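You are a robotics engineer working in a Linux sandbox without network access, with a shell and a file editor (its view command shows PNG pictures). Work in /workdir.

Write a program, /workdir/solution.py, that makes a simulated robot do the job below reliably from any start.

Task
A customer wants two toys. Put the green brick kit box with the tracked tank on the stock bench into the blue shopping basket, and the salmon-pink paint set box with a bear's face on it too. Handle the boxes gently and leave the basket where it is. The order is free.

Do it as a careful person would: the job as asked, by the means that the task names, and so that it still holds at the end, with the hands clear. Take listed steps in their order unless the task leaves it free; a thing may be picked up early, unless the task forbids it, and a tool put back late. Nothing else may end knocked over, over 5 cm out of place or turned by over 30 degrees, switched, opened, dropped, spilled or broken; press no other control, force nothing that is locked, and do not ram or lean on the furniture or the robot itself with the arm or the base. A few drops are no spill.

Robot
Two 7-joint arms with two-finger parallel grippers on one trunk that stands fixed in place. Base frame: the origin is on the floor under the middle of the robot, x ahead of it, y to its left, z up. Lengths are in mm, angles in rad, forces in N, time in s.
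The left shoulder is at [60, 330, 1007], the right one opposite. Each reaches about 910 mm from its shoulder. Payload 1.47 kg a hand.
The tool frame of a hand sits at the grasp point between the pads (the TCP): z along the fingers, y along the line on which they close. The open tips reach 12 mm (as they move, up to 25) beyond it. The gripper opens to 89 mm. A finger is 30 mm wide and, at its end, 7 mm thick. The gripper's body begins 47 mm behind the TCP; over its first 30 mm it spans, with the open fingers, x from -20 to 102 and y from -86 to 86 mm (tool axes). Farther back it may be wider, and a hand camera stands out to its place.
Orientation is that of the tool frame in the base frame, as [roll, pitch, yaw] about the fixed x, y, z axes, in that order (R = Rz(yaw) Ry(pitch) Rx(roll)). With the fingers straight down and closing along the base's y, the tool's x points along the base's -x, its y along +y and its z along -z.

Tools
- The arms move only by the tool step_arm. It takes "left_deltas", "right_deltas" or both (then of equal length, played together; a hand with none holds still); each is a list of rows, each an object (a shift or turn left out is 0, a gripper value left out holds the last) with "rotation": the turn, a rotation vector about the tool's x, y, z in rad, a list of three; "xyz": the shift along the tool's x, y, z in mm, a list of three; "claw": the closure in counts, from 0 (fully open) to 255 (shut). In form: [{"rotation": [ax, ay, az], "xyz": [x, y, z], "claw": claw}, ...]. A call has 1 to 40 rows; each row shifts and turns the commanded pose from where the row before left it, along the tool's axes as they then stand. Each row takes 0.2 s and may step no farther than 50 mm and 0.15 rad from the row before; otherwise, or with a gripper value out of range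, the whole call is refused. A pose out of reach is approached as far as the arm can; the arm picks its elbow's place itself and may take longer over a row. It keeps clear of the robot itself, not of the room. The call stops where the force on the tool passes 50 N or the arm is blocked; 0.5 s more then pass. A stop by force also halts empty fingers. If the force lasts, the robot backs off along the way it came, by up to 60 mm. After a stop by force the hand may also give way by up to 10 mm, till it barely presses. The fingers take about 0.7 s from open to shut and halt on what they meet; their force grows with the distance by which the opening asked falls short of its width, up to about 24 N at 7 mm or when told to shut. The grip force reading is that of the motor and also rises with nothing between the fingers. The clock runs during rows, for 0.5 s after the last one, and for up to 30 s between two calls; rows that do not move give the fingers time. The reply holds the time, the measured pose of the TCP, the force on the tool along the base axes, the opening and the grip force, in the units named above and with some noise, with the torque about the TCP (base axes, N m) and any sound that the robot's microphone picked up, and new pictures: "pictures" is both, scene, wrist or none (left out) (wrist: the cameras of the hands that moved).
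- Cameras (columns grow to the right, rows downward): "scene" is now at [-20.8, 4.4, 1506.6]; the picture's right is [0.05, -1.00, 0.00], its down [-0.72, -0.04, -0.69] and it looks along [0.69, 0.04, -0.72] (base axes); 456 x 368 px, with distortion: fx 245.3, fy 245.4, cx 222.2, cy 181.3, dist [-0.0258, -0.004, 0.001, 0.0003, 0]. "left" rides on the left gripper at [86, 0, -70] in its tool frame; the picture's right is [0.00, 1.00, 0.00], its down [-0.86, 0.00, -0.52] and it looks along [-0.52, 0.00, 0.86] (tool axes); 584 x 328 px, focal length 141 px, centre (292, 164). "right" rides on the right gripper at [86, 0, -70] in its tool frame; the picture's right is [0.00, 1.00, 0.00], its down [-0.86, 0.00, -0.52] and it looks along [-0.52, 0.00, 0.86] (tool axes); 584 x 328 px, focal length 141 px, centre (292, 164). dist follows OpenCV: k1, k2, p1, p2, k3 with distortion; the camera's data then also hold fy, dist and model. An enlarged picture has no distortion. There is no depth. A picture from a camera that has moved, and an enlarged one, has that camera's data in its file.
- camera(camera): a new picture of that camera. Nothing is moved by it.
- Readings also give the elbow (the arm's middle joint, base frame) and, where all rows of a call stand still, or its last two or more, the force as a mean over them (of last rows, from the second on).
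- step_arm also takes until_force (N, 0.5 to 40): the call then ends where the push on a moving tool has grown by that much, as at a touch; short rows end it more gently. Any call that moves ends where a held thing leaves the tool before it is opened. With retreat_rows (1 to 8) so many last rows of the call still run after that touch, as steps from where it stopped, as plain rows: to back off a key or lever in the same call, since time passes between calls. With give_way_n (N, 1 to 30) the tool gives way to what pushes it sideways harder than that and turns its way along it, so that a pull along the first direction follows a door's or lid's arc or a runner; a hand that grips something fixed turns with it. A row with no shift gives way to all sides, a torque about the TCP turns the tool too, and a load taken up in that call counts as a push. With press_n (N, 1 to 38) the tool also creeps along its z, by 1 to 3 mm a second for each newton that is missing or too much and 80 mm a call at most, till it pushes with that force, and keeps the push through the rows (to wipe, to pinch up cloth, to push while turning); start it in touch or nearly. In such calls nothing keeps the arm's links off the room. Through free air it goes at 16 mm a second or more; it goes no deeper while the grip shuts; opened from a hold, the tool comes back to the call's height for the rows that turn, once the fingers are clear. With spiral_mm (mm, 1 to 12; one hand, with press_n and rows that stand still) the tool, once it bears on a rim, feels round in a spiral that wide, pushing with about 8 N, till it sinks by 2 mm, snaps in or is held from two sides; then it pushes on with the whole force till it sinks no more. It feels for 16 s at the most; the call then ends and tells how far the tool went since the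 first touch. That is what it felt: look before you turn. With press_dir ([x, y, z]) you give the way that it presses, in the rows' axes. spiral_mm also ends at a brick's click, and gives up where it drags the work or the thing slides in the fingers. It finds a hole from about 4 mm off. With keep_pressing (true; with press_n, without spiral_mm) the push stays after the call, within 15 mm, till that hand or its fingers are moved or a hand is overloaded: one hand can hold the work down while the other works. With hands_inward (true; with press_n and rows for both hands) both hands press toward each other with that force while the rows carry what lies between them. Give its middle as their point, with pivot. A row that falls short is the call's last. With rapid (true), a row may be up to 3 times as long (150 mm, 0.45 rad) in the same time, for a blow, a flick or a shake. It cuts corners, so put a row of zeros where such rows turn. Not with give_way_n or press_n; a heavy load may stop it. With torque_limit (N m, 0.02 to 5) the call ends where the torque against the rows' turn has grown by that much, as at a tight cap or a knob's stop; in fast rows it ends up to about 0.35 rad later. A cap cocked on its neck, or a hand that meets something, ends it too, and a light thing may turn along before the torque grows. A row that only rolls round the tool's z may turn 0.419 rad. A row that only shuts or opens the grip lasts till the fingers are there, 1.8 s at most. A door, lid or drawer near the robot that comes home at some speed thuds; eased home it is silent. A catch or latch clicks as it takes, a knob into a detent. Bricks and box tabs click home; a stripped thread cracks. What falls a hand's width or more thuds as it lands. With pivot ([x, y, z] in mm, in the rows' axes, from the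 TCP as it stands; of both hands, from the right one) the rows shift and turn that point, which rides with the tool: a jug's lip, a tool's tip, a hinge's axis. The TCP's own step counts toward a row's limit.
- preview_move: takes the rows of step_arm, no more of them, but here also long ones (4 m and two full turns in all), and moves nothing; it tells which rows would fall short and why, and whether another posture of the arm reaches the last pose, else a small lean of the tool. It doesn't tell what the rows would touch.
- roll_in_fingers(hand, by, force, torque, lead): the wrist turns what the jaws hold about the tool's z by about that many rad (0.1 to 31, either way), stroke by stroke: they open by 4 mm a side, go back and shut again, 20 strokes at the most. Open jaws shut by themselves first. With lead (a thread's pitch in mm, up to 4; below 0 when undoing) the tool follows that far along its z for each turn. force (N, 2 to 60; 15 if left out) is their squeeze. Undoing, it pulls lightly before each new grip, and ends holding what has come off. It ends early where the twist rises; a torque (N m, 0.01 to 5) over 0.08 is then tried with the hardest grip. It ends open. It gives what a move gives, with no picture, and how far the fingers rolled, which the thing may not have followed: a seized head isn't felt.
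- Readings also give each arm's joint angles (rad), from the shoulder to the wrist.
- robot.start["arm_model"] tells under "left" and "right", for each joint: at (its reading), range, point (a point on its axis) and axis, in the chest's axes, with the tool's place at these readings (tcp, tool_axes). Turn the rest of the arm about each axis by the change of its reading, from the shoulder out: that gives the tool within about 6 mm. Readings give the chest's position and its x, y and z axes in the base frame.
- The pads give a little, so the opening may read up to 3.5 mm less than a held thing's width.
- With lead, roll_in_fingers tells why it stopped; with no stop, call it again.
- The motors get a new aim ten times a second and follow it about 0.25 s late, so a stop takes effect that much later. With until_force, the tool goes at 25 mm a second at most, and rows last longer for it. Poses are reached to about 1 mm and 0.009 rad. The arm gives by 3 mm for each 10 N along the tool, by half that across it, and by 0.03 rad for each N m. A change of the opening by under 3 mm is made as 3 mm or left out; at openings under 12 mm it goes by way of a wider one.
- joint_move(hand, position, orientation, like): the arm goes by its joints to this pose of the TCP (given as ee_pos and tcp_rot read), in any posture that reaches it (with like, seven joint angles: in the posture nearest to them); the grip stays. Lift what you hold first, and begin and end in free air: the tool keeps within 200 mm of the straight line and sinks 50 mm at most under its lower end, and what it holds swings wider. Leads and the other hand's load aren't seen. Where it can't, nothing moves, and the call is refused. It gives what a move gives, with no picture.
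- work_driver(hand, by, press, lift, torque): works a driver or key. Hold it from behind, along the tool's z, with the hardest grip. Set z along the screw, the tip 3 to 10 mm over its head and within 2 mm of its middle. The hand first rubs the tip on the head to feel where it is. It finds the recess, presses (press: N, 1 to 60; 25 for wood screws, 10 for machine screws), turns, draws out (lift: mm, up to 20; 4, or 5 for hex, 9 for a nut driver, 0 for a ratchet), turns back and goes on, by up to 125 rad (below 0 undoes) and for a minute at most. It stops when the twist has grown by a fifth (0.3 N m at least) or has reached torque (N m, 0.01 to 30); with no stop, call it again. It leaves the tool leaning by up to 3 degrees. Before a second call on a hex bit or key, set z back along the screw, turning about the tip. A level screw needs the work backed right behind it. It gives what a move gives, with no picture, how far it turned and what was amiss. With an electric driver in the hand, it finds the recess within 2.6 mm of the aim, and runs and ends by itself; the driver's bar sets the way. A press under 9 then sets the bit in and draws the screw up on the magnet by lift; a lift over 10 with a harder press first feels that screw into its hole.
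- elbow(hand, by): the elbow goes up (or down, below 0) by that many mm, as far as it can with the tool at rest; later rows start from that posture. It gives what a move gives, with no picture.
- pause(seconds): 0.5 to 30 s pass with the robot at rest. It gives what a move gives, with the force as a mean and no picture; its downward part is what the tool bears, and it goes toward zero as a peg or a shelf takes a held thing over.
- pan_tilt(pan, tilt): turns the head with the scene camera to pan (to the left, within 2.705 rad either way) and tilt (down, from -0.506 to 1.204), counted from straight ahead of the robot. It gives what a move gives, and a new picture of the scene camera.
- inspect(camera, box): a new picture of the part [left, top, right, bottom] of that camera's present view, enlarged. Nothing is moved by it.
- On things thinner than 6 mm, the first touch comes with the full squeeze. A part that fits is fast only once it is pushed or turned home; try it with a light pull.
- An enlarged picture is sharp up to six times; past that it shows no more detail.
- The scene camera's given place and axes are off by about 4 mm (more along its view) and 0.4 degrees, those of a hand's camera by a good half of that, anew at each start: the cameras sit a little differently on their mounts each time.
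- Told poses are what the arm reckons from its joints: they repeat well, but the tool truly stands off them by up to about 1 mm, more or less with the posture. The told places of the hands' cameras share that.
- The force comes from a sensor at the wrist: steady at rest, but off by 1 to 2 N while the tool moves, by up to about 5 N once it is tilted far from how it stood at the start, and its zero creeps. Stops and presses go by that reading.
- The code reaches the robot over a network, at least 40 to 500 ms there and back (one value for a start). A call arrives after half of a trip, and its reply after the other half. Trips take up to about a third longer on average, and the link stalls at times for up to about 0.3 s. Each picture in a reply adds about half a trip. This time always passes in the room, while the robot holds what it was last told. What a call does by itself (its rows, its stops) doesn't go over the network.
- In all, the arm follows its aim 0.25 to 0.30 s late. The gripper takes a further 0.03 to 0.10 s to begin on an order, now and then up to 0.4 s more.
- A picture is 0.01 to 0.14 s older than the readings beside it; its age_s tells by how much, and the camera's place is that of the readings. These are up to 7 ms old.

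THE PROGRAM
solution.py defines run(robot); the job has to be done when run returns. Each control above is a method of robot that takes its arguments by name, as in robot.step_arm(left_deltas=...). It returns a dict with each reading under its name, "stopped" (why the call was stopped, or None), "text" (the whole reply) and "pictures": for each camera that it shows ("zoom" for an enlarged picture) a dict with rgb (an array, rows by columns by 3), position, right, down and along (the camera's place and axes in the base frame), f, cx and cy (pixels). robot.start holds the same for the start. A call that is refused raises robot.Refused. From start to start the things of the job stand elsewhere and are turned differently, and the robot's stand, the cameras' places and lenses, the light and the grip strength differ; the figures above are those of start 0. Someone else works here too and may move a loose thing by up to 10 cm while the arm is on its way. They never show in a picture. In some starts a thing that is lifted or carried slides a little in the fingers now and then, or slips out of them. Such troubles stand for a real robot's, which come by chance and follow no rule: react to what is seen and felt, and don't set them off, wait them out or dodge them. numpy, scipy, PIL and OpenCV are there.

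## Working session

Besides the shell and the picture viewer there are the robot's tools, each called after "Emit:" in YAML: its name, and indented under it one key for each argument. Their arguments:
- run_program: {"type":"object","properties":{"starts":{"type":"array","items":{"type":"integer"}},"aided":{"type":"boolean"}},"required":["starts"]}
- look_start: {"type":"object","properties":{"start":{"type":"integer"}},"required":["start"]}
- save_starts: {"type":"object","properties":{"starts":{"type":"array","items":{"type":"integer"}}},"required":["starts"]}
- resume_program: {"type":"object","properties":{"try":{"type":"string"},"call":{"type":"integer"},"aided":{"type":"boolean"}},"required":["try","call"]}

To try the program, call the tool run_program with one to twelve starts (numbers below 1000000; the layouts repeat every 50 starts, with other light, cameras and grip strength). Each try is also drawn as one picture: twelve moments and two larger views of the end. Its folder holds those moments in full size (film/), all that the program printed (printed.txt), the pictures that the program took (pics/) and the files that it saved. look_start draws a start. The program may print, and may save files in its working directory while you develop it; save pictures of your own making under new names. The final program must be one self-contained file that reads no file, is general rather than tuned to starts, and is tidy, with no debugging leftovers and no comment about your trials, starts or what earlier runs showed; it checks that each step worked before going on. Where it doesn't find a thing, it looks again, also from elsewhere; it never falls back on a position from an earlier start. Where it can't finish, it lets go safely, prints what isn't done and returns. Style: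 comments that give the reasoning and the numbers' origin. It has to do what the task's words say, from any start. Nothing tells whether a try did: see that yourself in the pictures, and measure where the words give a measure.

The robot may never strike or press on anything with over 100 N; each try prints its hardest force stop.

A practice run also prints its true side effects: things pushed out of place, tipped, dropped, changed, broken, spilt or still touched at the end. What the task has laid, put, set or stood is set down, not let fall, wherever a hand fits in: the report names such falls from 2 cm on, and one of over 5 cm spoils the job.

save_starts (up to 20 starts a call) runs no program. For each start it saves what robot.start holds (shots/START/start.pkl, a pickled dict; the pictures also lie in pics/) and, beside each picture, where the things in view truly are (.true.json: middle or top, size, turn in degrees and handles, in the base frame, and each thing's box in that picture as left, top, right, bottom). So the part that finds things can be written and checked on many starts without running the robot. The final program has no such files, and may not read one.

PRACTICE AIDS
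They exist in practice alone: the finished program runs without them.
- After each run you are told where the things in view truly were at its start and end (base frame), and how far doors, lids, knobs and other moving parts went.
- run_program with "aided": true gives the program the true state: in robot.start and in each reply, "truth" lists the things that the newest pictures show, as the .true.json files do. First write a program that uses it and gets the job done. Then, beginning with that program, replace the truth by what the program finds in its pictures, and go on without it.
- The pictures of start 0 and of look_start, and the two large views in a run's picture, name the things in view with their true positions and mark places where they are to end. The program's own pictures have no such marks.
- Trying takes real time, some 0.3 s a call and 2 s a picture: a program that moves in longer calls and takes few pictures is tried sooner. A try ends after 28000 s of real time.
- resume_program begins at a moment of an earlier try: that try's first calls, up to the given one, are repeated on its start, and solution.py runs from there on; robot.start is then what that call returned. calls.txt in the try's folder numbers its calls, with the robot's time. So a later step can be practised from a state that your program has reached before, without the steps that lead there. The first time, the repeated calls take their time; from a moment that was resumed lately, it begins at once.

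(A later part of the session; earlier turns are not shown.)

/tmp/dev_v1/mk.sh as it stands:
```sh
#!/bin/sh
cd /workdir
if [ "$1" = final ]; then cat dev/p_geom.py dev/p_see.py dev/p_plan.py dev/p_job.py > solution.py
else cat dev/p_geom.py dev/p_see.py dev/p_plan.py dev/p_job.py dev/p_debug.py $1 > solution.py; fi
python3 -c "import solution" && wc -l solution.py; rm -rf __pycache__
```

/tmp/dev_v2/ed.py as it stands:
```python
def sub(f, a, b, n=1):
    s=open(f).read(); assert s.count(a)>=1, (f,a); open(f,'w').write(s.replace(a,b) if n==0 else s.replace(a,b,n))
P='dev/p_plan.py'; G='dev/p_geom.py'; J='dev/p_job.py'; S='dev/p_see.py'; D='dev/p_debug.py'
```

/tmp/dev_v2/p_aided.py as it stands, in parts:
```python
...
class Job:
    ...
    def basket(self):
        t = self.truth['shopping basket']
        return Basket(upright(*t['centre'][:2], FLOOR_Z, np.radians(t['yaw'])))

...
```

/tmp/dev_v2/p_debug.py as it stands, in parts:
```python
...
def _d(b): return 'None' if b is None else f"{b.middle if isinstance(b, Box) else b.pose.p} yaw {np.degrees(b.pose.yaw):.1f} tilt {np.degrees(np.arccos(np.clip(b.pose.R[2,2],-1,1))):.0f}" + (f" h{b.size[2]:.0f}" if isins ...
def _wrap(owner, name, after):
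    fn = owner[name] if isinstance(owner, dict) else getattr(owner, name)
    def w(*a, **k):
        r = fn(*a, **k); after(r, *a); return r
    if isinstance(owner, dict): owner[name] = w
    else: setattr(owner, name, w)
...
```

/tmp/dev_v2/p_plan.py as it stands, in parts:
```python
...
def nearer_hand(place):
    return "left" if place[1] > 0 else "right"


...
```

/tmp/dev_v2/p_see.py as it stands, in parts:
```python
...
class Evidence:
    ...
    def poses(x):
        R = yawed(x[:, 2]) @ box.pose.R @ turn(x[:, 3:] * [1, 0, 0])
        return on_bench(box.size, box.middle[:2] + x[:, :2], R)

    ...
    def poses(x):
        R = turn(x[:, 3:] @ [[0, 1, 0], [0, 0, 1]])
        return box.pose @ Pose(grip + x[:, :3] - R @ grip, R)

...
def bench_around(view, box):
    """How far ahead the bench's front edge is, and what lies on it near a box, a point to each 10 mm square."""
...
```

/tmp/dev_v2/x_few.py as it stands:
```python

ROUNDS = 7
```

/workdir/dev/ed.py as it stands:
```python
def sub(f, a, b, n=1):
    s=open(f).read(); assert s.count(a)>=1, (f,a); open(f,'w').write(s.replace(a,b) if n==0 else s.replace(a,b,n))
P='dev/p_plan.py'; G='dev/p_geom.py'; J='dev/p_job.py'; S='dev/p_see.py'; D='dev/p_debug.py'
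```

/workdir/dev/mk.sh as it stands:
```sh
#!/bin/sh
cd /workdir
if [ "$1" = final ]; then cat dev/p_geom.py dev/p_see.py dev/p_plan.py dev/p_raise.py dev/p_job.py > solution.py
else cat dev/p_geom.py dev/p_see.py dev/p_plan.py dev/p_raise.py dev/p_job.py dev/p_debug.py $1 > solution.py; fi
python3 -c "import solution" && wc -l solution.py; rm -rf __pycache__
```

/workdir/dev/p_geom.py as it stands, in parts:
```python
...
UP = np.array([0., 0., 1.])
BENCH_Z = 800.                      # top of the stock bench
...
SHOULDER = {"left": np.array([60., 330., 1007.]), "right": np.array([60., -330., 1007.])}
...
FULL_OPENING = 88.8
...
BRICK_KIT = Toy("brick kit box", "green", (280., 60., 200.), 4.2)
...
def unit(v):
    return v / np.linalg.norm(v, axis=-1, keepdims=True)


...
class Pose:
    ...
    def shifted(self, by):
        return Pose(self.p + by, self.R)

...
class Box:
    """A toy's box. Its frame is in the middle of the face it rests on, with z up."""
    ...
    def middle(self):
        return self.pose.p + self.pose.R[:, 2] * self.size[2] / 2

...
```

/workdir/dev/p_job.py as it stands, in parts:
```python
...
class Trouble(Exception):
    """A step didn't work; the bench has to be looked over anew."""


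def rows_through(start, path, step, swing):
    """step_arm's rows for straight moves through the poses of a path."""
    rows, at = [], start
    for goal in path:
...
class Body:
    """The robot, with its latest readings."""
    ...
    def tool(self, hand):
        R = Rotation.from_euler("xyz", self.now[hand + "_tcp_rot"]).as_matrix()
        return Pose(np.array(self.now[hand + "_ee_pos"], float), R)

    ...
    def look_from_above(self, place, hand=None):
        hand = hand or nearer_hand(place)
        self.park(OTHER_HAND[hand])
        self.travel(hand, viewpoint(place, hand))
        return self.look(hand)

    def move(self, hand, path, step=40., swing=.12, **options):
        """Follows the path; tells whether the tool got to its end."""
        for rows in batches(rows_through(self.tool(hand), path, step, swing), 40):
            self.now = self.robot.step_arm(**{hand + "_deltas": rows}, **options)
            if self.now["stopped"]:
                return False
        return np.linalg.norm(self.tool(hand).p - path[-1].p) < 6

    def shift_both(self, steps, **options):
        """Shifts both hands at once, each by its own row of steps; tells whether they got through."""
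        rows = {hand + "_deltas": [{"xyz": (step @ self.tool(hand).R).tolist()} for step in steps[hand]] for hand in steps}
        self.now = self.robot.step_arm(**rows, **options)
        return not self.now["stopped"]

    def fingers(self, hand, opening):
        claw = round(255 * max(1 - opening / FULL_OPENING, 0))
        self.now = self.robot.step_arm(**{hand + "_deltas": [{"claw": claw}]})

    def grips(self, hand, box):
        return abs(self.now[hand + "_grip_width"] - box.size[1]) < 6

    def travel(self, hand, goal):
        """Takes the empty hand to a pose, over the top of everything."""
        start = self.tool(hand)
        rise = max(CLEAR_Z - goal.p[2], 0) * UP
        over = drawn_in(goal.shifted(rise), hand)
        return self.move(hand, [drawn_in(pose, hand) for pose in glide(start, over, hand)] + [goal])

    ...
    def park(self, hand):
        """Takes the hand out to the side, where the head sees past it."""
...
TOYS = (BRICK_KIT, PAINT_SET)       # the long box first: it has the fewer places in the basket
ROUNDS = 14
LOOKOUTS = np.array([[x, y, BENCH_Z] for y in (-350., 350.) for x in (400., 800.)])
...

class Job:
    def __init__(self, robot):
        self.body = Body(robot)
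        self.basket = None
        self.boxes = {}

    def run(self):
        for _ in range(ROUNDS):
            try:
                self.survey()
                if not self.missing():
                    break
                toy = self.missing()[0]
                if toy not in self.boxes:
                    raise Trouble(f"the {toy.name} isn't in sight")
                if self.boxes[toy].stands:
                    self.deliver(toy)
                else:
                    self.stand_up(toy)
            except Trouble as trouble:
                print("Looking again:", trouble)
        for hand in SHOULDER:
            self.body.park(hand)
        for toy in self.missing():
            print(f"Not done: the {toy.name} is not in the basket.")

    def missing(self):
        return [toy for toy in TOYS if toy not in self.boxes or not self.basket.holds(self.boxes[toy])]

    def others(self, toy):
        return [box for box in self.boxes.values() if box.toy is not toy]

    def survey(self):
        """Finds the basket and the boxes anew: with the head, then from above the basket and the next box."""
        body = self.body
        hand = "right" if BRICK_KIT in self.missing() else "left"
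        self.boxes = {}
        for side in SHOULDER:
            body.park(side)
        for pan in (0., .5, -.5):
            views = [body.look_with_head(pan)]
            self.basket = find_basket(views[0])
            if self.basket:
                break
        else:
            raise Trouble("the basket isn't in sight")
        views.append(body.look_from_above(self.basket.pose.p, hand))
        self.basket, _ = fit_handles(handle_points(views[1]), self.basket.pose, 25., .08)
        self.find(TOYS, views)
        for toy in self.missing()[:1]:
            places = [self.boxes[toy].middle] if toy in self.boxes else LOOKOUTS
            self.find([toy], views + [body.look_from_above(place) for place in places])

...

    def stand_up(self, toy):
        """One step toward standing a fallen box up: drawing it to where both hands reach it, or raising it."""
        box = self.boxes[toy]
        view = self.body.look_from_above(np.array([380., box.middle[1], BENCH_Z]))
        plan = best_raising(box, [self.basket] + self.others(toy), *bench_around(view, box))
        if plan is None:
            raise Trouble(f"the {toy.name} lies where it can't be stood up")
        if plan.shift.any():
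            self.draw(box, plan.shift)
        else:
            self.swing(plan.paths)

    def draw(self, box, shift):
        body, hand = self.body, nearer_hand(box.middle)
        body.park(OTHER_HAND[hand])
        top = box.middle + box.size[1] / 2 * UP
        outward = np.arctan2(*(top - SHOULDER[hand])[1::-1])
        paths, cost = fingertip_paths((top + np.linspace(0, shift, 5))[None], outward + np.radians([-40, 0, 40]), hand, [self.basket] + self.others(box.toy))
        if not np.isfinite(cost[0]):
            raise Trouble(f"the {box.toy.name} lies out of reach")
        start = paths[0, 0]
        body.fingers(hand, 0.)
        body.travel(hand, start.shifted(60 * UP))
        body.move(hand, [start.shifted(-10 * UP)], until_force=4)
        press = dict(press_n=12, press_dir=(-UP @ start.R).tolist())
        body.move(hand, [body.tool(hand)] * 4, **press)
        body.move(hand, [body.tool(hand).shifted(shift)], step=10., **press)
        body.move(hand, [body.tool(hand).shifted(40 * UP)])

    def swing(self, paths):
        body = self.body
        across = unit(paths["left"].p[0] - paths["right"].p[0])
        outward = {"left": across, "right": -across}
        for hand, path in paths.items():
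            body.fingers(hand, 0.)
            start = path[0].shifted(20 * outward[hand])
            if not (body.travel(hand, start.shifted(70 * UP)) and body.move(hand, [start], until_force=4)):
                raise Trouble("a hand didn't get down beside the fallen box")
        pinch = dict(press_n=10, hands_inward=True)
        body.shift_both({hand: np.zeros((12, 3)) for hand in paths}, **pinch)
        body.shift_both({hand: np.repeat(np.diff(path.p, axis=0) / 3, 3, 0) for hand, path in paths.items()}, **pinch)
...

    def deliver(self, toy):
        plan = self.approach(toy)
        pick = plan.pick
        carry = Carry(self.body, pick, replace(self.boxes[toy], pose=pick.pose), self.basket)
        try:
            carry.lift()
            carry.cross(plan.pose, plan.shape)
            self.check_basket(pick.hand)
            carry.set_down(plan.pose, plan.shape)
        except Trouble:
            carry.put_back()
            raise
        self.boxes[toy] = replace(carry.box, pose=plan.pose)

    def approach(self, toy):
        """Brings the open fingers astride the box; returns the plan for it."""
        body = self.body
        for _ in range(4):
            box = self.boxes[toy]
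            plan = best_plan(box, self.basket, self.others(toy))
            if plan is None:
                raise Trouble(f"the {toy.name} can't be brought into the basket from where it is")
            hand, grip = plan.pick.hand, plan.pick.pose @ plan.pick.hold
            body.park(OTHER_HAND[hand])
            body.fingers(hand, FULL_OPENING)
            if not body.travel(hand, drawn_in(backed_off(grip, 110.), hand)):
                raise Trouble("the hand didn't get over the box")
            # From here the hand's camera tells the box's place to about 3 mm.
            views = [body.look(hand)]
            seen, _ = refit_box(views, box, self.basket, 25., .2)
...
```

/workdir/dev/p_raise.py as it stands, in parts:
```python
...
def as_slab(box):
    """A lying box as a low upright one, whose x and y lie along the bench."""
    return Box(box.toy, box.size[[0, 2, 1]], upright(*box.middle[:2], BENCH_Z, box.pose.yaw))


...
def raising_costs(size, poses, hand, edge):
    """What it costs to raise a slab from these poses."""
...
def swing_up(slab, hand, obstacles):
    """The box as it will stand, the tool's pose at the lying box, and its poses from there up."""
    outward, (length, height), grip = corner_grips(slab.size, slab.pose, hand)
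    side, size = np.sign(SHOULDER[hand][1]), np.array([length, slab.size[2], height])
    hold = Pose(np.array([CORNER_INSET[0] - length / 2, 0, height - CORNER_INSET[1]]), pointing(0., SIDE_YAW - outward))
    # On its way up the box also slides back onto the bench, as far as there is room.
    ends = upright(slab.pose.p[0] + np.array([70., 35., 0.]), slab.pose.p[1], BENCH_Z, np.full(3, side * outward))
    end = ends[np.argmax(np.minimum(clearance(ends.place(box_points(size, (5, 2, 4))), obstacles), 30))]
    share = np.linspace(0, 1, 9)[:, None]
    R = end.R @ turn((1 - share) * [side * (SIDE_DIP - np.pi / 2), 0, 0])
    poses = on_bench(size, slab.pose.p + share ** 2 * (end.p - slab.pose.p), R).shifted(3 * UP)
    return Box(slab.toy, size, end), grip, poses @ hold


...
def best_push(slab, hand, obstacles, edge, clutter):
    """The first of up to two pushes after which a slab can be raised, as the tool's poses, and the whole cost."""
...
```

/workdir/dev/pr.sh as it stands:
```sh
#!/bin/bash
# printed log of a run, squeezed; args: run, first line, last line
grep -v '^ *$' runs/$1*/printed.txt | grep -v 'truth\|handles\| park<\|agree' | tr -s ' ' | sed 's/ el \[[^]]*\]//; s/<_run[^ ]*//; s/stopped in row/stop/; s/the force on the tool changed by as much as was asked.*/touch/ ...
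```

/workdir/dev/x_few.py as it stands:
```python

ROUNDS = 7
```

View /workdir/pics/v1.png

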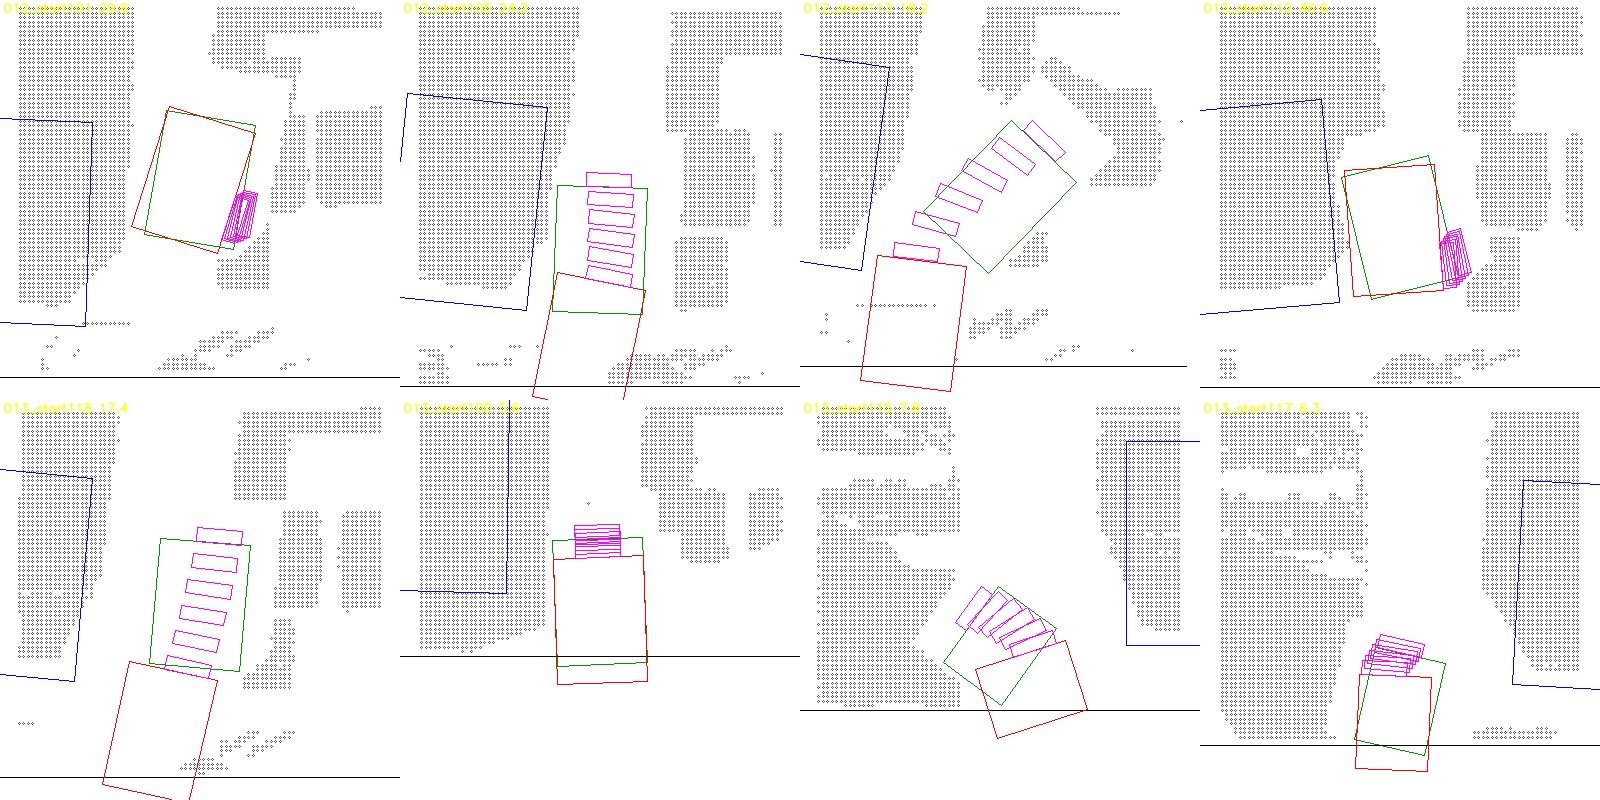

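```bash
cd /workdir; python3 - <<'E'
import sys,re; sys.path.insert(0,'dev')
from ed import *
s=open(J).read()
a=s.index("    def stand_up(self, toy):"); b=s.index("    def deliver(self, toy):")
s=s[:a]+'''    def stand_up(self, toy):
        """One step toward standing a fallen box up: a push toward the bench's edge, or raising it there."""
        box, obstacles = self.boxes[toy], [self.basket] + self.others(toy)
        if abs(box.pose.R[2, 1]) < np.cos(.4):
            raise Impasse(f"the {toy.name} leans where no hand gets at it")
        slab, hand = as_slab(box), nearer_hand(box.middle)
        # From over the bench, so that the cupboard's wooden front isn't taken for its top.
        view = self.body.look_from_above(np.array([430., box.middle[1], BENCH_Z]))
        edge, clutter = bench_around(view, box)
        path, cost = best_push(slab, hand, obstacles, edge, clutter)
        self.body.fingers(hand, FULL_OPENING)
        if raising_costs(slab.size, slab.pose, hand, edge) < cost:
            self.swing(hand, *swing_up(slab, hand, obstacles))
        elif path is not None:
            self.push(hand, path)
        else:
            raise Impasse(f"the {toy.name} lies where it can't be stood up")

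    def push(self, hand, path):
        body = self.body
        behind = path[0].shifted(20 * unit(path.R[0, :, 0] * [1, 1, 0]))
        if not (body.travel(hand, behind.shifted(60 * UP)) and body.move(hand, [behind], until_force=4)):
            raise Trouble("the fingers didn't get down behind the fallen box")
        if not body.move(hand, list(path), until_force=10):      # a box slides at 2 N
            raise Trouble("the fallen box doesn't slide")

    def swing(self, hand, box, grip, path):
        body = self.body
        aside = grip.shifted(-65 * grip.R[:, 2])
        if not (body.travel(hand, aside.shifted(90 * UP)) and body.reaches(hand, [aside, grip, *path])):
            raise Impasse("the hand doesn't reach the fallen box's corner")
        if not body.move(hand, [aside, grip], until_force=4):
            raise Trouble("the fingers didn't get round the fallen box's corner")
        body.fingers(hand, 0.)
        raised = body.grips(hand, box) and body.move(hand, list(path), step=15., swing=.06)
        if raised:
            body.move(hand, [path[-1].shifted(-25 * UP)], until_force=4)
        elif body.grips(hand, box):
            body.move(hand, [*path[path.p[:, 2] < body.tool(hand).p[2]][::-1], grip], step=15., swing=.06)
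        body.fingers(hand, FULL_OPENING)
        if not raised:
            raise Trouble("the fallen box didn't come up")

'''+s[b:]
a=s.index("    def shift_both("); b=s.index("    def fingers(")
s=s[:a]+'''    def reaches(self, hand, path):
        """Whether the arm could follow the path; nothing moves."""
        rows = rows_through(self.tool(hand), path, 1000., np.pi)
        return "fall short" not in self.robot.preview_move(**{hand + "_deltas": rows})["text"]

'''+s[b:]
a=s.index("class Job:"); b=s.index("    def missing(")
s=s[:a]+'''class Job:
    def __init__(self, robot):
        self.body = Body(robot)
        self.basket = None
        self.boxes = {}
        self.rounds_left = dict.fromkeys(TOYS, ROUNDS)

    def run(self):
        """Looks, takes one step with the next toy, and looks again, till both are seen in the basket."""
        while True:
            self.survey()
            toy = self.next_toy()
            if toy is None:
                break
            self.rounds_left[toy] -= 1
            try:
                self.advance(toy)
            except Trouble as trouble:
                print("Looking again:", trouble)
                if isinstance(trouble, Impasse):
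                    self.rounds_left[toy] -= ROUNDS // 3
        for hand in SHOULDER:
            self.body.park(hand)
        for toy in self.missing():
            print(f"Not done: the {toy.name} is not in the basket.")

    def advance(self, toy):
        if toy not in self.boxes:
            raise Impasse(f"the {toy.name if self.basket else 'basket'} isn't in sight")
        if self.boxes[toy].stands:
            self.deliver(toy)
        else:
            self.stand_up(toy)

    def next_toy(self):
        return next((toy for toy in self.missing() if self.rounds_left[toy] > 0), None)

'''+s[b:]
open(J,'w').write(s)
sub(J,'''        hand = "right" if BRICK_KIT in self.missing() else "left"
''','''        hand = "right" if self.next_toy() is BRICK_KIT else "left"
''')
sub(J,'''            raise Trouble("the basket isn't in sight")
''','''            return
''')
sub(J,'''        for toy in self.missing()[:1]:
''','''        toy = self.next_toy()
        if toy:
''')
sub(J,'''looked over anew."""
''','''looked over anew."""


class Impasse(Trouble):
    """There is no step to take, unless a new look shows things differently."""
''')
sub(J,'''raise Trouble(f"the {toy.name} can't be brought''','''raise Impasse(f"the {toy.name} can't be brought''')
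sub(J,"ROUNDS = 14","ROUNDS = 12                         # steps with one toy before it is given up")
s=open(D).read()
s=re.sub(r"_wrap\(globals\(\), 'best_raising'.*\n","""_wrap(globals(), 'best_push', lambda r, slab, hand, o, edge, cl: print('PLAN push', _d(slab), 'edge %.0f' % edge, 'now %.1f' % raising_costs(slab.size, slab.pose, hand, edge), 'push %.1f' % r[1], r[0] and (r[0].p[0], r[0].p[-1], np.degrees([r[0][0].yaw, r[0][-1].yaw, np.arccos(min(1, -r[0].R[0, 2, 2]))]))))\n""",s)
open(D,'w').write(s)
E
echo '
ROUNDS = 6' > dev/x_few.py; dev/mk.sh dev/x_few.py
```

```text
1296 solution.py
```

Emit:
resume_program:
  try: "012_start105"
  call: 31
  aided: true

```text
start 105: the program ran to its end; ended at 514 s after 135 calls; force stops 0; side effects: none; picture: runs/020_start105/film.png
truly, at the start (base frame, mm): brick kit box middle [375.0, -364.0, 900.0], turned -174.0 degrees; shopping basket middle [570.0, -4.0, 908.0], turned -6.0 degrees; craft kit box middle [668.0, 330.0, 905.0], turned 19.0 degrees; left basket handle middle [405.0, 13.0, 1021.0], turned to -0.0 degrees (shut 0.0, open 97.0)
truly, at the end (base frame, mm): brick kit box middle [374.0, -346.0, 845.0], turned 146.0 degrees; shopping basket middle [570.0, -4.0, 908.0], turned -6.0 degrees; craft kit box middle [504.0, 48.0, 908.0], turned 9.0 degrees
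truly, parts that move: left basket handle turns from 0 (shut) to 97 (open) degrees: -0 at the start, -0 to -0 on the way, -0 at the end; right basket handle turns from 0 (shut) to 97 (open) degrees: -0 at the start, -0 to -0 on the way, -0 at the end; left bench cupboard door turns from 0 (shut) to 108 (open) degrees: 0 at the start, 0 to 0 on the way, 0 at the end; top bench drawer unit drawer slides from 0 (shut) to 475 (open) mm: 0 at the start, 0 to 0 on the way, 0 at the end
```

```bash
cd /workdir; dev/pr.sh 020 1 75 | grep -v 'look_from_above\|park'; grep -A1 'PLAN push' runs/020*/printed.txt | grep -v fingers | cut -c1-220 | tail -3
```

```text
SURVEY basket [570.2 -2.6 803. ] yaw -5.9 tilt 0 | green [ 465.3 -301.4 830. ] yaw -0.8 tilt 90 h200 | salmon [668.2 335.2 905. ] yaw 19.2 tilt 0 h210
PLAN push [ 465.3 -301.4 830. ] yaw -0.8 tilt 0 h60 edge 246 now inf push 8.0 (array([ 620. , -318.6, 850. ]), array([ 487.9, -325.6, 850. ]), array([-0.8, -6.5, 0. ]))
 8 114.9 r fingers<stand_up<advance [380, -306, 1230] F [0.8, 1.0, 0.0] w 88.7 0.1 q7 -0.3 
 9 119.2 r travel<push<stand_up<advan [641, -317, 911] F [0.1, -0.1, 0.5] w 88.7 0.4 q7 0.2 
 10 122.3 r push<stand_up<advance [639, -319, 848] F [0.0, -0.1, 0.3] w 88.7 0.1 q7 0.2 
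 11 129.1 r push<stand_up<advance [489, -326, 850] F [1.9, -0.2, 0.7] w 88.7 0.1 q7 0.2 
SURVEY basket [570.3 -2.7 803. ] yaw -5.8 tilt 0 | green [ 332. -296.9 830. ] yaw -5.4 tilt 90 h200 | salmon [669.8 337.3 905. ] yaw 19.1 tilt 0 h210
PLAN push [ 332. -296.9 830. ] yaw -5.4 tilt 0 h60 edge 251 now 0.0 push 5.1 (array([ 486.3, -311.6, 850. ]), array([ 476.4, -310.6, 850. ]), array([-5.4, -5.4, 0. ]))
 23 162.2 r fingers<stand_up<advance [380, -302, 1230] F [0.8, 1.3, -0.1] w 88.7 0.1 q7 -0.3 
 24 167.4 r travel<swing<stand_up<adva [192, -426, 928] F [2.0, 0.4, 0.6] w 88.7 0.1 q7 -0.8 
 26 174.4 r swing<stand_up<advance [203, -365, 830] F [1.9, 0.6, 1.0] w 88.7 0.1 q7 -0.8 
 27 176.3 r fingers<swing<stand_up<adv [202, -365, 830] F [2.4, 0.6, 4.4] w 62.9 27.2 q7 -0.8 
 28 183.7 r swing<stand_up<advance [282, -282, 992] F [-3.4, 5.5, 15.8] w 60.0 26.9 q7 0.1 
 29 191.4 r swing<stand_up<advance [198, -370, 830] F [-1.9, -4.3, 23.1] w 61.5 27.4 q7 -0.9 
 30 192.7 r fingers<swing<stand_up<adv [199, -371, 822] F [1.6, 0.6, 0.6] w 88.7 0.0 q7 -0.9 
Looking again: the fallen box didn't come up
SURVEY basket [570.2 -3.2 803. ] yaw -5.8 tilt 0 | green [ 333.2 -316.4 830. ] yaw -10.2 tilt 90 h200 | salmon [669.3 336.3 905. ] yaw 19.4 tilt 0 h210
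PLAN push [ 333.2 -316.4 830. ] yaw -10.2 tilt 0 h60 edge 251 now 0.0 push 5.1 (array([ 485.7, -344. , 850. ]), array([ 475.9, -342.2, 850. ]), array([-10.2, -10.2, 0. ])
 42 226.8 r fingers<stand_up<advance [380, -318, 1230] F [0.4, 1.1, -0.2] w 88.7 0.2 q7 -0.3 
 43 232.1 r travel<swing<stand_up<adva [187, -436, 927] F [1.6, 0.7, 0.5] w 88.7 0.1 q7 -0.8 
 45 239.0 r swing<stand_up<advance [199, -374, 830] F [1.7, 0.6, 0.6] w 88.7 0.0 q7 -0.8 
 46 240.9 r fingers<swing<stand_up<adv [199, -374, 830] F [1.5, 0.6, 0.5] w 62.9 27.7 q7 -0.8 
 47 248.3 r swing<stand_up<advance [284, -292, 992] F [-3.1, 4.3, 14.2] w 60.0 27.1 q7 0.2 
 48 256.0 r swing<stand_up<advance [194, -376, 829] F [-3.3, -4.6, 21.7] w 61.2 28.2 q7 -0.9 
 49 257.7 r fingers<swing<stand_up<adv [194, -377, 823] F [1.5, 0.6, 0.4] w 88.7 0.1 q7 -0.9 
Looking again: the fallen box didn't come up
SURVEY basket [569.9 -3.2 803. ] yaw -5.8 tilt 0 | green [ 331.4 -346.1 830. ] yaw -18.8 tilt 90 h200 | salmon [668.2 335.2 905. ] yaw 19.3 tilt 0 h210
PLAN push [ 331.4 -346.1 830. ] yaw -18.8 tilt 0 h60 edge 253 now 0.3 push 5.3 (array([ 492.7, -353.4, 850. ]), array([ 483.3, -346.6, 850. ]), array([-18.8, -17.5, 0. ])
 61 292.2 r fingers<stand_up<advance [381, -344, 1230] F [0.3, 1.1, -0.2] w 88.7 0.0 q7 -0.2 
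 62 297.5 r travel<swing<stand_up<adva [179, -446, 928] F [1.4, 0.5, 0.7] w 88.7 0.1 q7 -0.8 
 64 304.4 r swing<stand_up<advance [190, -384, 830] F [1.6, 0.3, 0.4] w 88.7 0.1 q7 -0.8 
 65 306.3 r fingers<swing<stand_up<adv [190, -384, 830] F [1.5, 0.3, 0.4] w 62.3 27.8 q7 -0.8 
 66 313.8 r swing<stand_up<advance [289, -303, 996] F [-6.0, 8.4, 22.3] w 61.2 28.3 q7 0.3 
 67 322.1 r swing<stand_up<advance [180, -388, 829] F [-6.2, -3.5, 22.1] w 64.1 27.8 q7 -0.9 
 68 323.1 r fingers<swing<stand_up<adv [181, -389, 822] F [1.3, 0.7, 0.8] w 88.7 0.4 q7 -0.9 
Looking again: the fallen box didn't come up
SURVEY basket [570.4 -3.2 803. ] yaw -5.8 tilt 0 | green [ 333.2 -401.5 830. ] yaw -33.6 tilt 90 h200 | salmon [669.8 337. 905. ] yaw 19.7 tilt 0 h210
PLAN push [ 333.2 -401.5 830. ] yaw -33.6 tilt 0 h60 edge 253 now inf push 7.3 (array([ 340.2, -544.4, 850. ]), array([ 395.2, -505.8, 850. ]), array([-123.6, -107.1, 0. 
 80 357.6 r fingers<stand_up<advance [381, -392, 1230] F [0.4, 1.0, -0.3] w 88.7 0.0 q7 -0.2 
 81 363.1 r travel<push<stand_up<advan [330, -560, 910] F [-0.2, -0.1, -0.3] w 88.7 0.1 q7 1.3 
 82 366.1 r push<stand_up<advance [329, -562, 850] F [-0.2, 0.0, 0.1] w 88.7 0.0 q7 1.4 
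 83 370.3 r push<stand_up<advance [395, -506, 850] F [-0.4, -1.5, -0.4] w 88.7 0.2 q7 1.3 
SURVEY basket [569.9 -3.3 803. ] yaw -5.8 tilt 0 | green [ 343.5 -358.3 856. ] yaw 68.6 tilt 79 h280 | salmon [667.9 335.6 905. ] yaw 19.6 tilt 0 h210
PLAN push [ 333.2 -401.5  830. ] yaw -33.6 tilt 0 h60 edge 253 now inf push 7.3 (array([ 340.2, -544.4,  850. ]), array([ 395.2, -505.8,  850. ]), array([-123.6, -107.1,    0. ]))
--
PLAN push [ 343.5 -358.3  830. ] yaw 68.6 tilt 0 h60 edge 254 now 0.8 push 5.6 (array([ 504.2, -372.9,  850. ]), array([ 480.3, -354.5,  850. ]), array([-21.4, -17.9,   0. ]))
```

View /workdir/runs/020_start105/film.png

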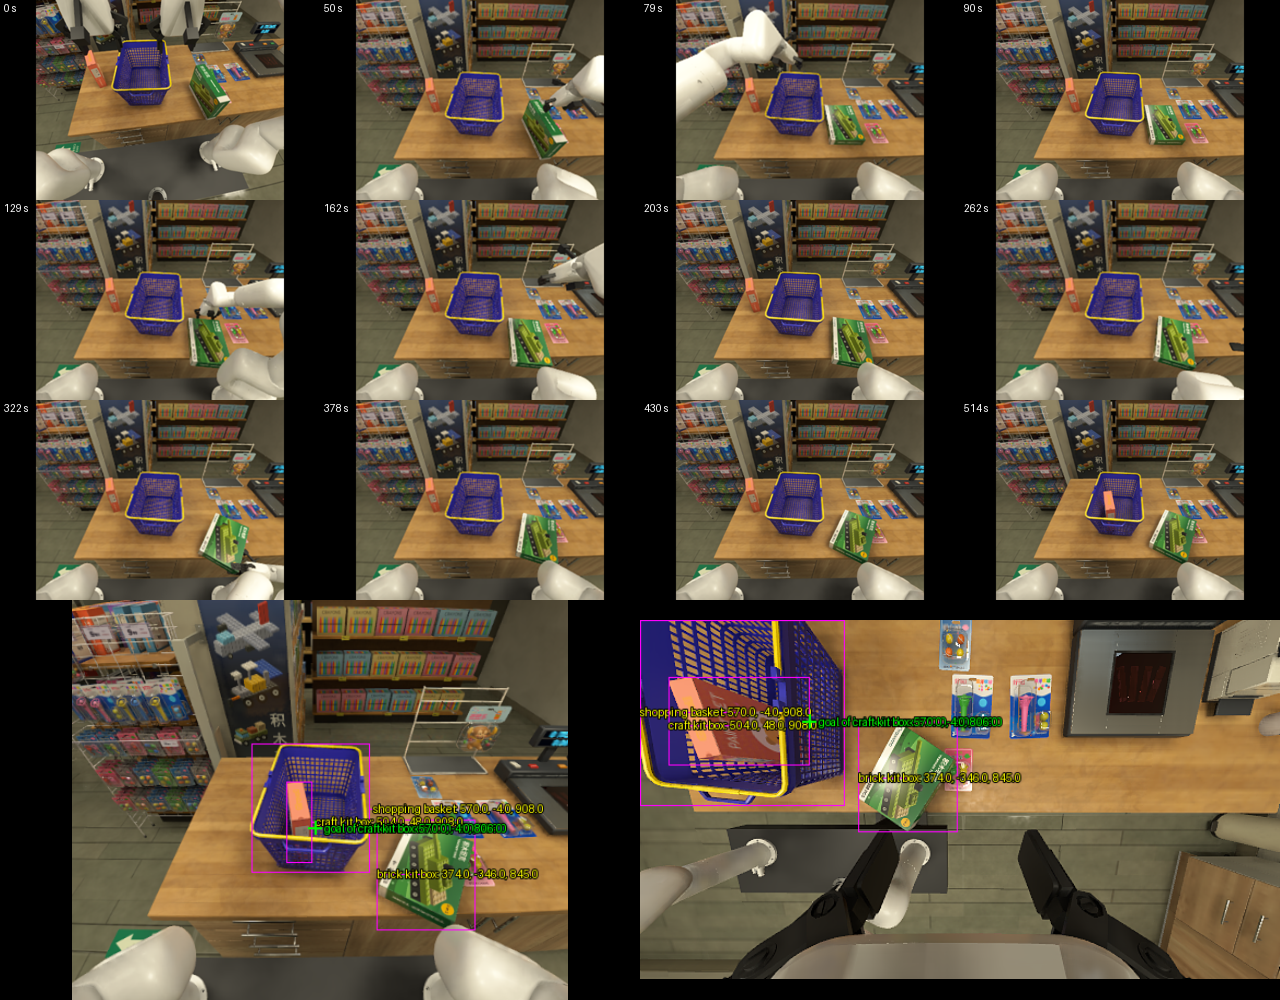

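```bash
cd /workdir; python3 - <<'E'
import sys,re; sys.path.insert(0,'dev')
from ed import *
R='dev/p_raise.py'
sub(R,'''R).shifted(3 * UP)
    return Box(slab.toy, size, end), grip, poses @ hold''','''R)
    # It hovers by as much as the grip may be shallower than meant.
    return Box(slab.toy, size, end), grip, poses.shifted((4 + 14 * np.sin(share * np.pi / 2)) * UP) @ hold''')
sub(J,"[path[-1].shifted(-25 * UP)], until_force=4)","[path[-1].shifted(-35 * UP)], until_force=6)")
E
dev/mk.sh dev/x_few.py
```

```text
1297 solution.py
```

Emit:
resume_program:
  try: "012_start105"
  call: 31
  aided: true

```text
start 105: the program ran to its end; ended at 342 s after 92 calls; force stops 0; side effects: none; picture: runs/021_start105/film.png
truly, at the start (base frame, mm): brick kit box middle [375.0, -364.0, 900.0], turned -174.0 degrees; shopping basket middle [570.0, -4.0, 908.0], turned -6.0 degrees; craft kit box middle [668.0, 330.0, 905.0], turned 19.0 degrees; left basket handle middle [405.0, 13.0, 1021.0], turned to -0.0 degrees (shut 0.0, open 97.0)
truly, at the end (base frame, mm): brick kit box middle [558.0, -44.0, 903.0], turned -178.0 degrees; shopping basket middle [570.0, -4.0, 908.0], turned -6.0 degrees; craft kit box middle [537.0, 51.0, 908.0], turned -6.0 degrees
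truly, parts that move: left basket handle turns from 0 (shut) to 97 (open) degrees: -0 at the start, -0 to -0 on the way, -0 at the end; right basket handle turns from 0 (shut) to 97 (open) degrees: -0 at the start, -0 to -0 on the way, -0 at the end; left bench cupboard door turns from 0 (shut) to 108 (open) degrees: 0 at the start, 0 to 0 on the way, 0 at the end; top bench drawer unit drawer slides from 0 (shut) to 475 (open) mm: 0 at the start, 0 to 0 on the way, 0 at the end
```

Emit:
resume_program:
  try: "013_start112"
  call: 31
  aided: true

```text
start 112: the program ran to its end; ended at 430 s after 107 calls; force stops 0; side effects: none; picture: runs/022_start112/film.png
truly, at the start (base frame, mm): brick kit box middle [401.0, -437.0, 900.0], turned -8.0 degrees; shopping basket middle [559.0, -58.0, 908.0], turned 4.0 degrees; craft kit box middle [441.0, 206.0, 905.0], turned -141.0 degrees; left basket handle middle [394.0, -70.0, 1021.0], turned to -0.0 degrees (shut 0.0, open 97.0)
truly, at the end (base frame, mm): brick kit box middle [564.0, -99.0, 903.0], turned 12.0 degrees; shopping basket middle [559.0, -57.0, 908.0], turned 5.0 degrees; craft kit box middle [490.0, -26.0, 908.0], turned -175.0 degrees
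truly, parts that move: left basket handle turns from 0 (shut) to 97 (open) degrees: -0 at the start, -0 to -0 on the way, -0 at the end; right basket handle turns from 0 (shut) to 97 (open) degrees: -0 at the start, -0 to -0 on the way, -0 at the end; left bench cupboard door turns from 0 (shut) to 108 (open) degrees: 0 at the start, 0 to 0 on the way, 0 at the end; top bench drawer unit drawer slides from 0 (shut) to 475 (open) mm: 0 at the start, 0 to 0 on the way, 0 at the end
```

```bash
cd /workdir; cat > dev/rec.sh <<'E'
#!/bin/bash
# digest of a recovery run
for r in "$@"; do echo "== $r"; dev/pr.sh $r 1 400 | grep 'PLAN push\|Looking\|Not done\|Error\|SURVEY\|push<\| swing<\|stop' | grep -v 'travel<\|approach\|set_down' | sed 's/array//g; s/SURVEY basket[^|]*//; s/<stand_up[^ ]*//; s/ q7.*[0-9] $//; s/\. /  /g' | tr -s ' ' | cut -c1-150; done
E
chmod +x dev/rec.sh; dev/rec.sh 022
```

```text
== 022
| green [ 515.4 -371.9 830 ] yaw 14.2 tilt 90 h200 | salmon [443.5 202.2 905 ] yaw 39.2 tilt 0 h210
PLAN push [ 515.4 -371.9 830 ] yaw 14.2 tilt 0 h60 edge 248 now inf push 22.0 (([ 516.2, -490.4, 850 ]), ([ 476.4, -439.9, 850 ]), ([-75.8, -88.2, 0 ]
 10 146.5 r push [521, -510, 850] F [-0.4, 0.1, -0.2] w 88.9 0.0
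 11 150.6 r push [476, -440, 850] F [-0.4, -1.1, 0.1] w 88.9 0.0
| green [ 506.6 -326.4 830 ] yaw 2.8 tilt 90 h200 | salmon [444.5 201.4 905 ] yaw 39.3 tilt 0 h210
PLAN push [ 506.6 -326.4 830 ] yaw 2.8 tilt 0 h60 edge 249 now inf push 15.2 (([ 663.6, -363.9, 850 ]), ([ 489 , -396.2, 850 ]), ([ 2.8, -17.5, 0 ]))
 25 192.9 r push [683, -364, 849] F [-0.4, 0.2, -0.2] w 88.9 0.0
 26 201.5 r push [489, -397, 850] F [1.1, 0.1, -0.2] w 88.9 0.0
| green [ 356.3 -307.5 830 ] yaw -17.0 tilt 90 h200 | salmon [443.3 201.8 905 ] yaw 39.4 tilt 0 h210
PLAN push [ 356.3 -307.5 830 ] yaw -17.0 tilt 0 h60 edge 254 now 0.2 push 6.0 (([ 513.3, -324.1, 850 ]), ([ 503.9, -318.9, 850 ]), ([-17 , -16.1, 0 ])
 41 246.2 r swing [216, -348, 831] F [0.3, -1.6, 0.2] w 88.9 0.1
 43 255.6 r swing [310, -270, 997] F [-1.0, 0.4, -1.7] w 59.5 26.2
 44 256.9 r swing [310, -270, 992] F [-0.7, 0.3, -2.0] w 59.3 26.1 q7 0.4 stop 1 (right hand): touch
| green [ 422.7 -306.4 900 ] yaw -17.1 tilt 0 h200 | salmon [443.9 201.8 905 ] yaw 39.5 tilt 0 h210
| green [ 563.4 -102.3 900 ] yaw 11.6 tilt 0 h200 | salmon [442.9 202.1 905 ] yaw 39.3 tilt 0 h210
| green [ 563.7 -102 900 ] yaw 11.8 tilt 0 h200 | salmon [491.3 -28.5 905 ] yaw 2.8 tilt 0 h210
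```

Emit:
resume_program:
  try: "012_start101"
  call: 31
  aided: true

```text
start 101: the program ran to its end; ended at 588 s after 152 calls; force stops 0; side effects: hand pink on the floor; hand pink was pushed out of place; pipe green was pushed out of place; kit tank was dropped, not set down; picture: runs/023_start101/film.png
truly, at the start (base frame, mm): brick kit box middle [843.0, -351.0, 900.0], turned 164.0 degrees; shopping basket middle [526.0, -27.0, 908.0], turned 178.0 degrees; craft kit box middle [464.0, 338.0, 905.0], turned -14.0 degrees; right basket handle middle [360.0, -20.0, 1021.0], turned to -0.0 degrees (shut 0.0, open 97.0); left basket handle middle [692.0, -34.0, 1021.0], turned to -0.0 degrees (shut 0.0, open 97.0); sticky hand toy middle [455.0, -520.0, 814.0], turned -90.0 degrees
truly, at the end (base frame, mm): brick kit box middle [371.0, -302.0, 831.0], turned 151.0 degrees; shopping basket middle [526.0, -27.0, 908.0], turned 178.0 degrees; craft kit box middle [360.0, 235.0, 826.0], turned 19.0 degrees
truly, parts that move: right basket handle turns from 0 (shut) to 97 (open) degrees: -0 at the start, -0 to -0 on the way, -0 at the end; left basket handle turns from 0 (shut) to 97 (open) degrees: -0 at the start, -0 to -0 on the way, -0 at the end; scanner power switch turns from 8 (shut) to -8 (open) degrees: -8 at the start, -8 to -8 on the way, -8 at the end; left bench cupboard door turns from 0 (shut) to 108 (open) degrees: -0 at the start, -0 to -0 on the way, -0 at the end; top bench drawer unit drawer slides from 0 (shut) to 475 (open) mm: 0 at the start, 0 to 0 on the way, 0 at the end; second bench drawer unit drawer slides from 0 (shut) to 475 (open) mm: 0 at the start, 0 to 0 on the way, 0 at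 the end; third bench drawer unit drawer slides from 0 (shut) to 475 (open) mm: 0 at the start, 0 to 0 on the way, 0 at the end
```

Emit:
resume_program:
  try: "012_start113"
  call: 31
  aided: true

```text
start 113: the program ran to its end; ended at 477 s after 115 calls; force stops 0; side effects: kit tank was dropped, not set down; brick kit box was let fall 28 cm into its place; picture: runs/024_start113/film.png
truly, at the start (base frame, mm): brick kit box middle [723.0, -333.0, 900.0], turned 20.0 degrees; shopping basket middle [665.0, -54.0, 908.0], turned -8.0 degrees; craft kit box middle [784.0, 198.0, 905.0], turned 12.0 degrees; left basket handle middle [501.0, -30.0, 1021.0], turned to -0.0 degrees (shut 0.0, open 97.0); sticky hand toy middle [505.0, -520.0, 814.0], turned -90.0 degrees
truly, at the end (base frame, mm): brick kit box middle [574.0, -476.0, 865.0], turned -44.0 degrees; shopping basket middle [665.0, -54.0, 908.0], turned -8.0 degrees; craft kit box middle [599.0, -5.0, 908.0], turned 7.0 degrees
truly, parts that move: left basket handle turns from 0 (shut) to 97 (open) degrees: -0 at the start, -0 to -0 on the way, -0 at the end; right basket handle turns from 0 (shut) to 97 (open) degrees: -0 at the start, -0 to -0 on the way, -0 at the end; scanner power switch turns from 8 (shut) to -8 (open) degrees: -8 at the start, -8 to -8 on the way, -8 at the end; top bench drawer unit drawer slides from 0 (shut) to 475 (open) mm: 0 at the start, 0 to 0 on the way, 0 at the end
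```

Emit:
resume_program:
  try: "013_start117"
  call: 56
  aided: true

```text
start 117: the program ran to its end; ended at 439 s after 88 calls; force stops 1, the hardest at 56 N; side effects: none; picture: runs/025_start117/film.png
truly, at the start (base frame, mm): brick kit box middle [741.0, -322.0, 900.0], turned -39.0 degrees; shopping basket middle [605.0, -24.0, 908.0], turned 177.0 degrees; craft kit box middle [545.0, 345.0, 905.0], turned -31.0 degrees; right basket handle middle [439.0, -15.0, 1021.0], turned to -0.0 degrees (shut 0.0, open 97.0); sticky hand toy middle [455.0, -520.0, 814.0], turned -90.0 degrees
truly, at the end (base frame, mm): brick kit box middle [617.0, -69.0, 903.0], turned 2.0 degrees; shopping basket middle [626.0, -32.0, 908.0], turned 173.0 degrees; craft kit box middle [419.0, 276.0, 880.0], turned -86.0 degrees
truly, parts that move: right basket handle turns from 0 (shut) to 97 (open) degrees: -0 at the start, -0 to 6.4 on the way, -0 at the end; left basket handle turns from 0 (shut) to 97 (open) degrees: -0 at the start, -0 to -0 on the way, -0 at the end; top bench drawer unit drawer slides from 0 (shut) to 475 (open) mm: 0 at the start, 0 to 0 on the way, 0 at the end; second bench drawer unit drawer slides from 0 (shut) to 475 (open) mm: 0 at the start, 0 to 0 on the way, 0 at the end; third bench drawer unit drawer slides from 0 (shut) to 475 (open) mm: 0 at the start, 0 to 0 on the way, 0 at the end
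```

Emit:
resume_program:
  try: "013_start115"
  call: 56
  aided: true

```text
start 115: the program ran to its end; ended at 316 s after 66 calls; force stops 0; side effects: none; picture: runs/026_start115/film.png
truly, at the start (base frame, mm): brick kit box middle [663.0, -287.0, 900.0], turned 170.0 degrees; shopping basket middle [700.0, -50.0, 908.0], turned 0.0 degrees; craft kit box middle [481.0, 326.0, 905.0], turned 98.0 degrees; left basket handle middle [534.0, -50.0, 1021.0], turned to -0.0 degrees (shut 0.0, open 97.0)
truly, at the end (base frame, mm): brick kit box middle [694.0, -87.0, 903.0], turned -173.0 degrees; shopping basket middle [700.0, -50.0, 908.0], turned 0.0 degrees; craft kit box middle [638.0, 1.0, 908.0], turned 180.0 degrees
truly, parts that move: left basket handle turns from 0 (shut) to 97 (open) degrees: -0 at the start, -0 to -0 on the way, -0 at the end; right basket handle turns from 0 (shut) to 97 (open) degrees: -0 at the start, -0 to -0 on the way, -0 at the end; top bench drawer unit drawer slides from 0 (shut) to 475 (open) mm: 0 at the start, 0 to 0 on the way, 0 at the end; second bench drawer unit drawer slides from 0 (shut) to 475 (open) mm: 0 at the start, 0 to 0 on the way, 0 at the end
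```

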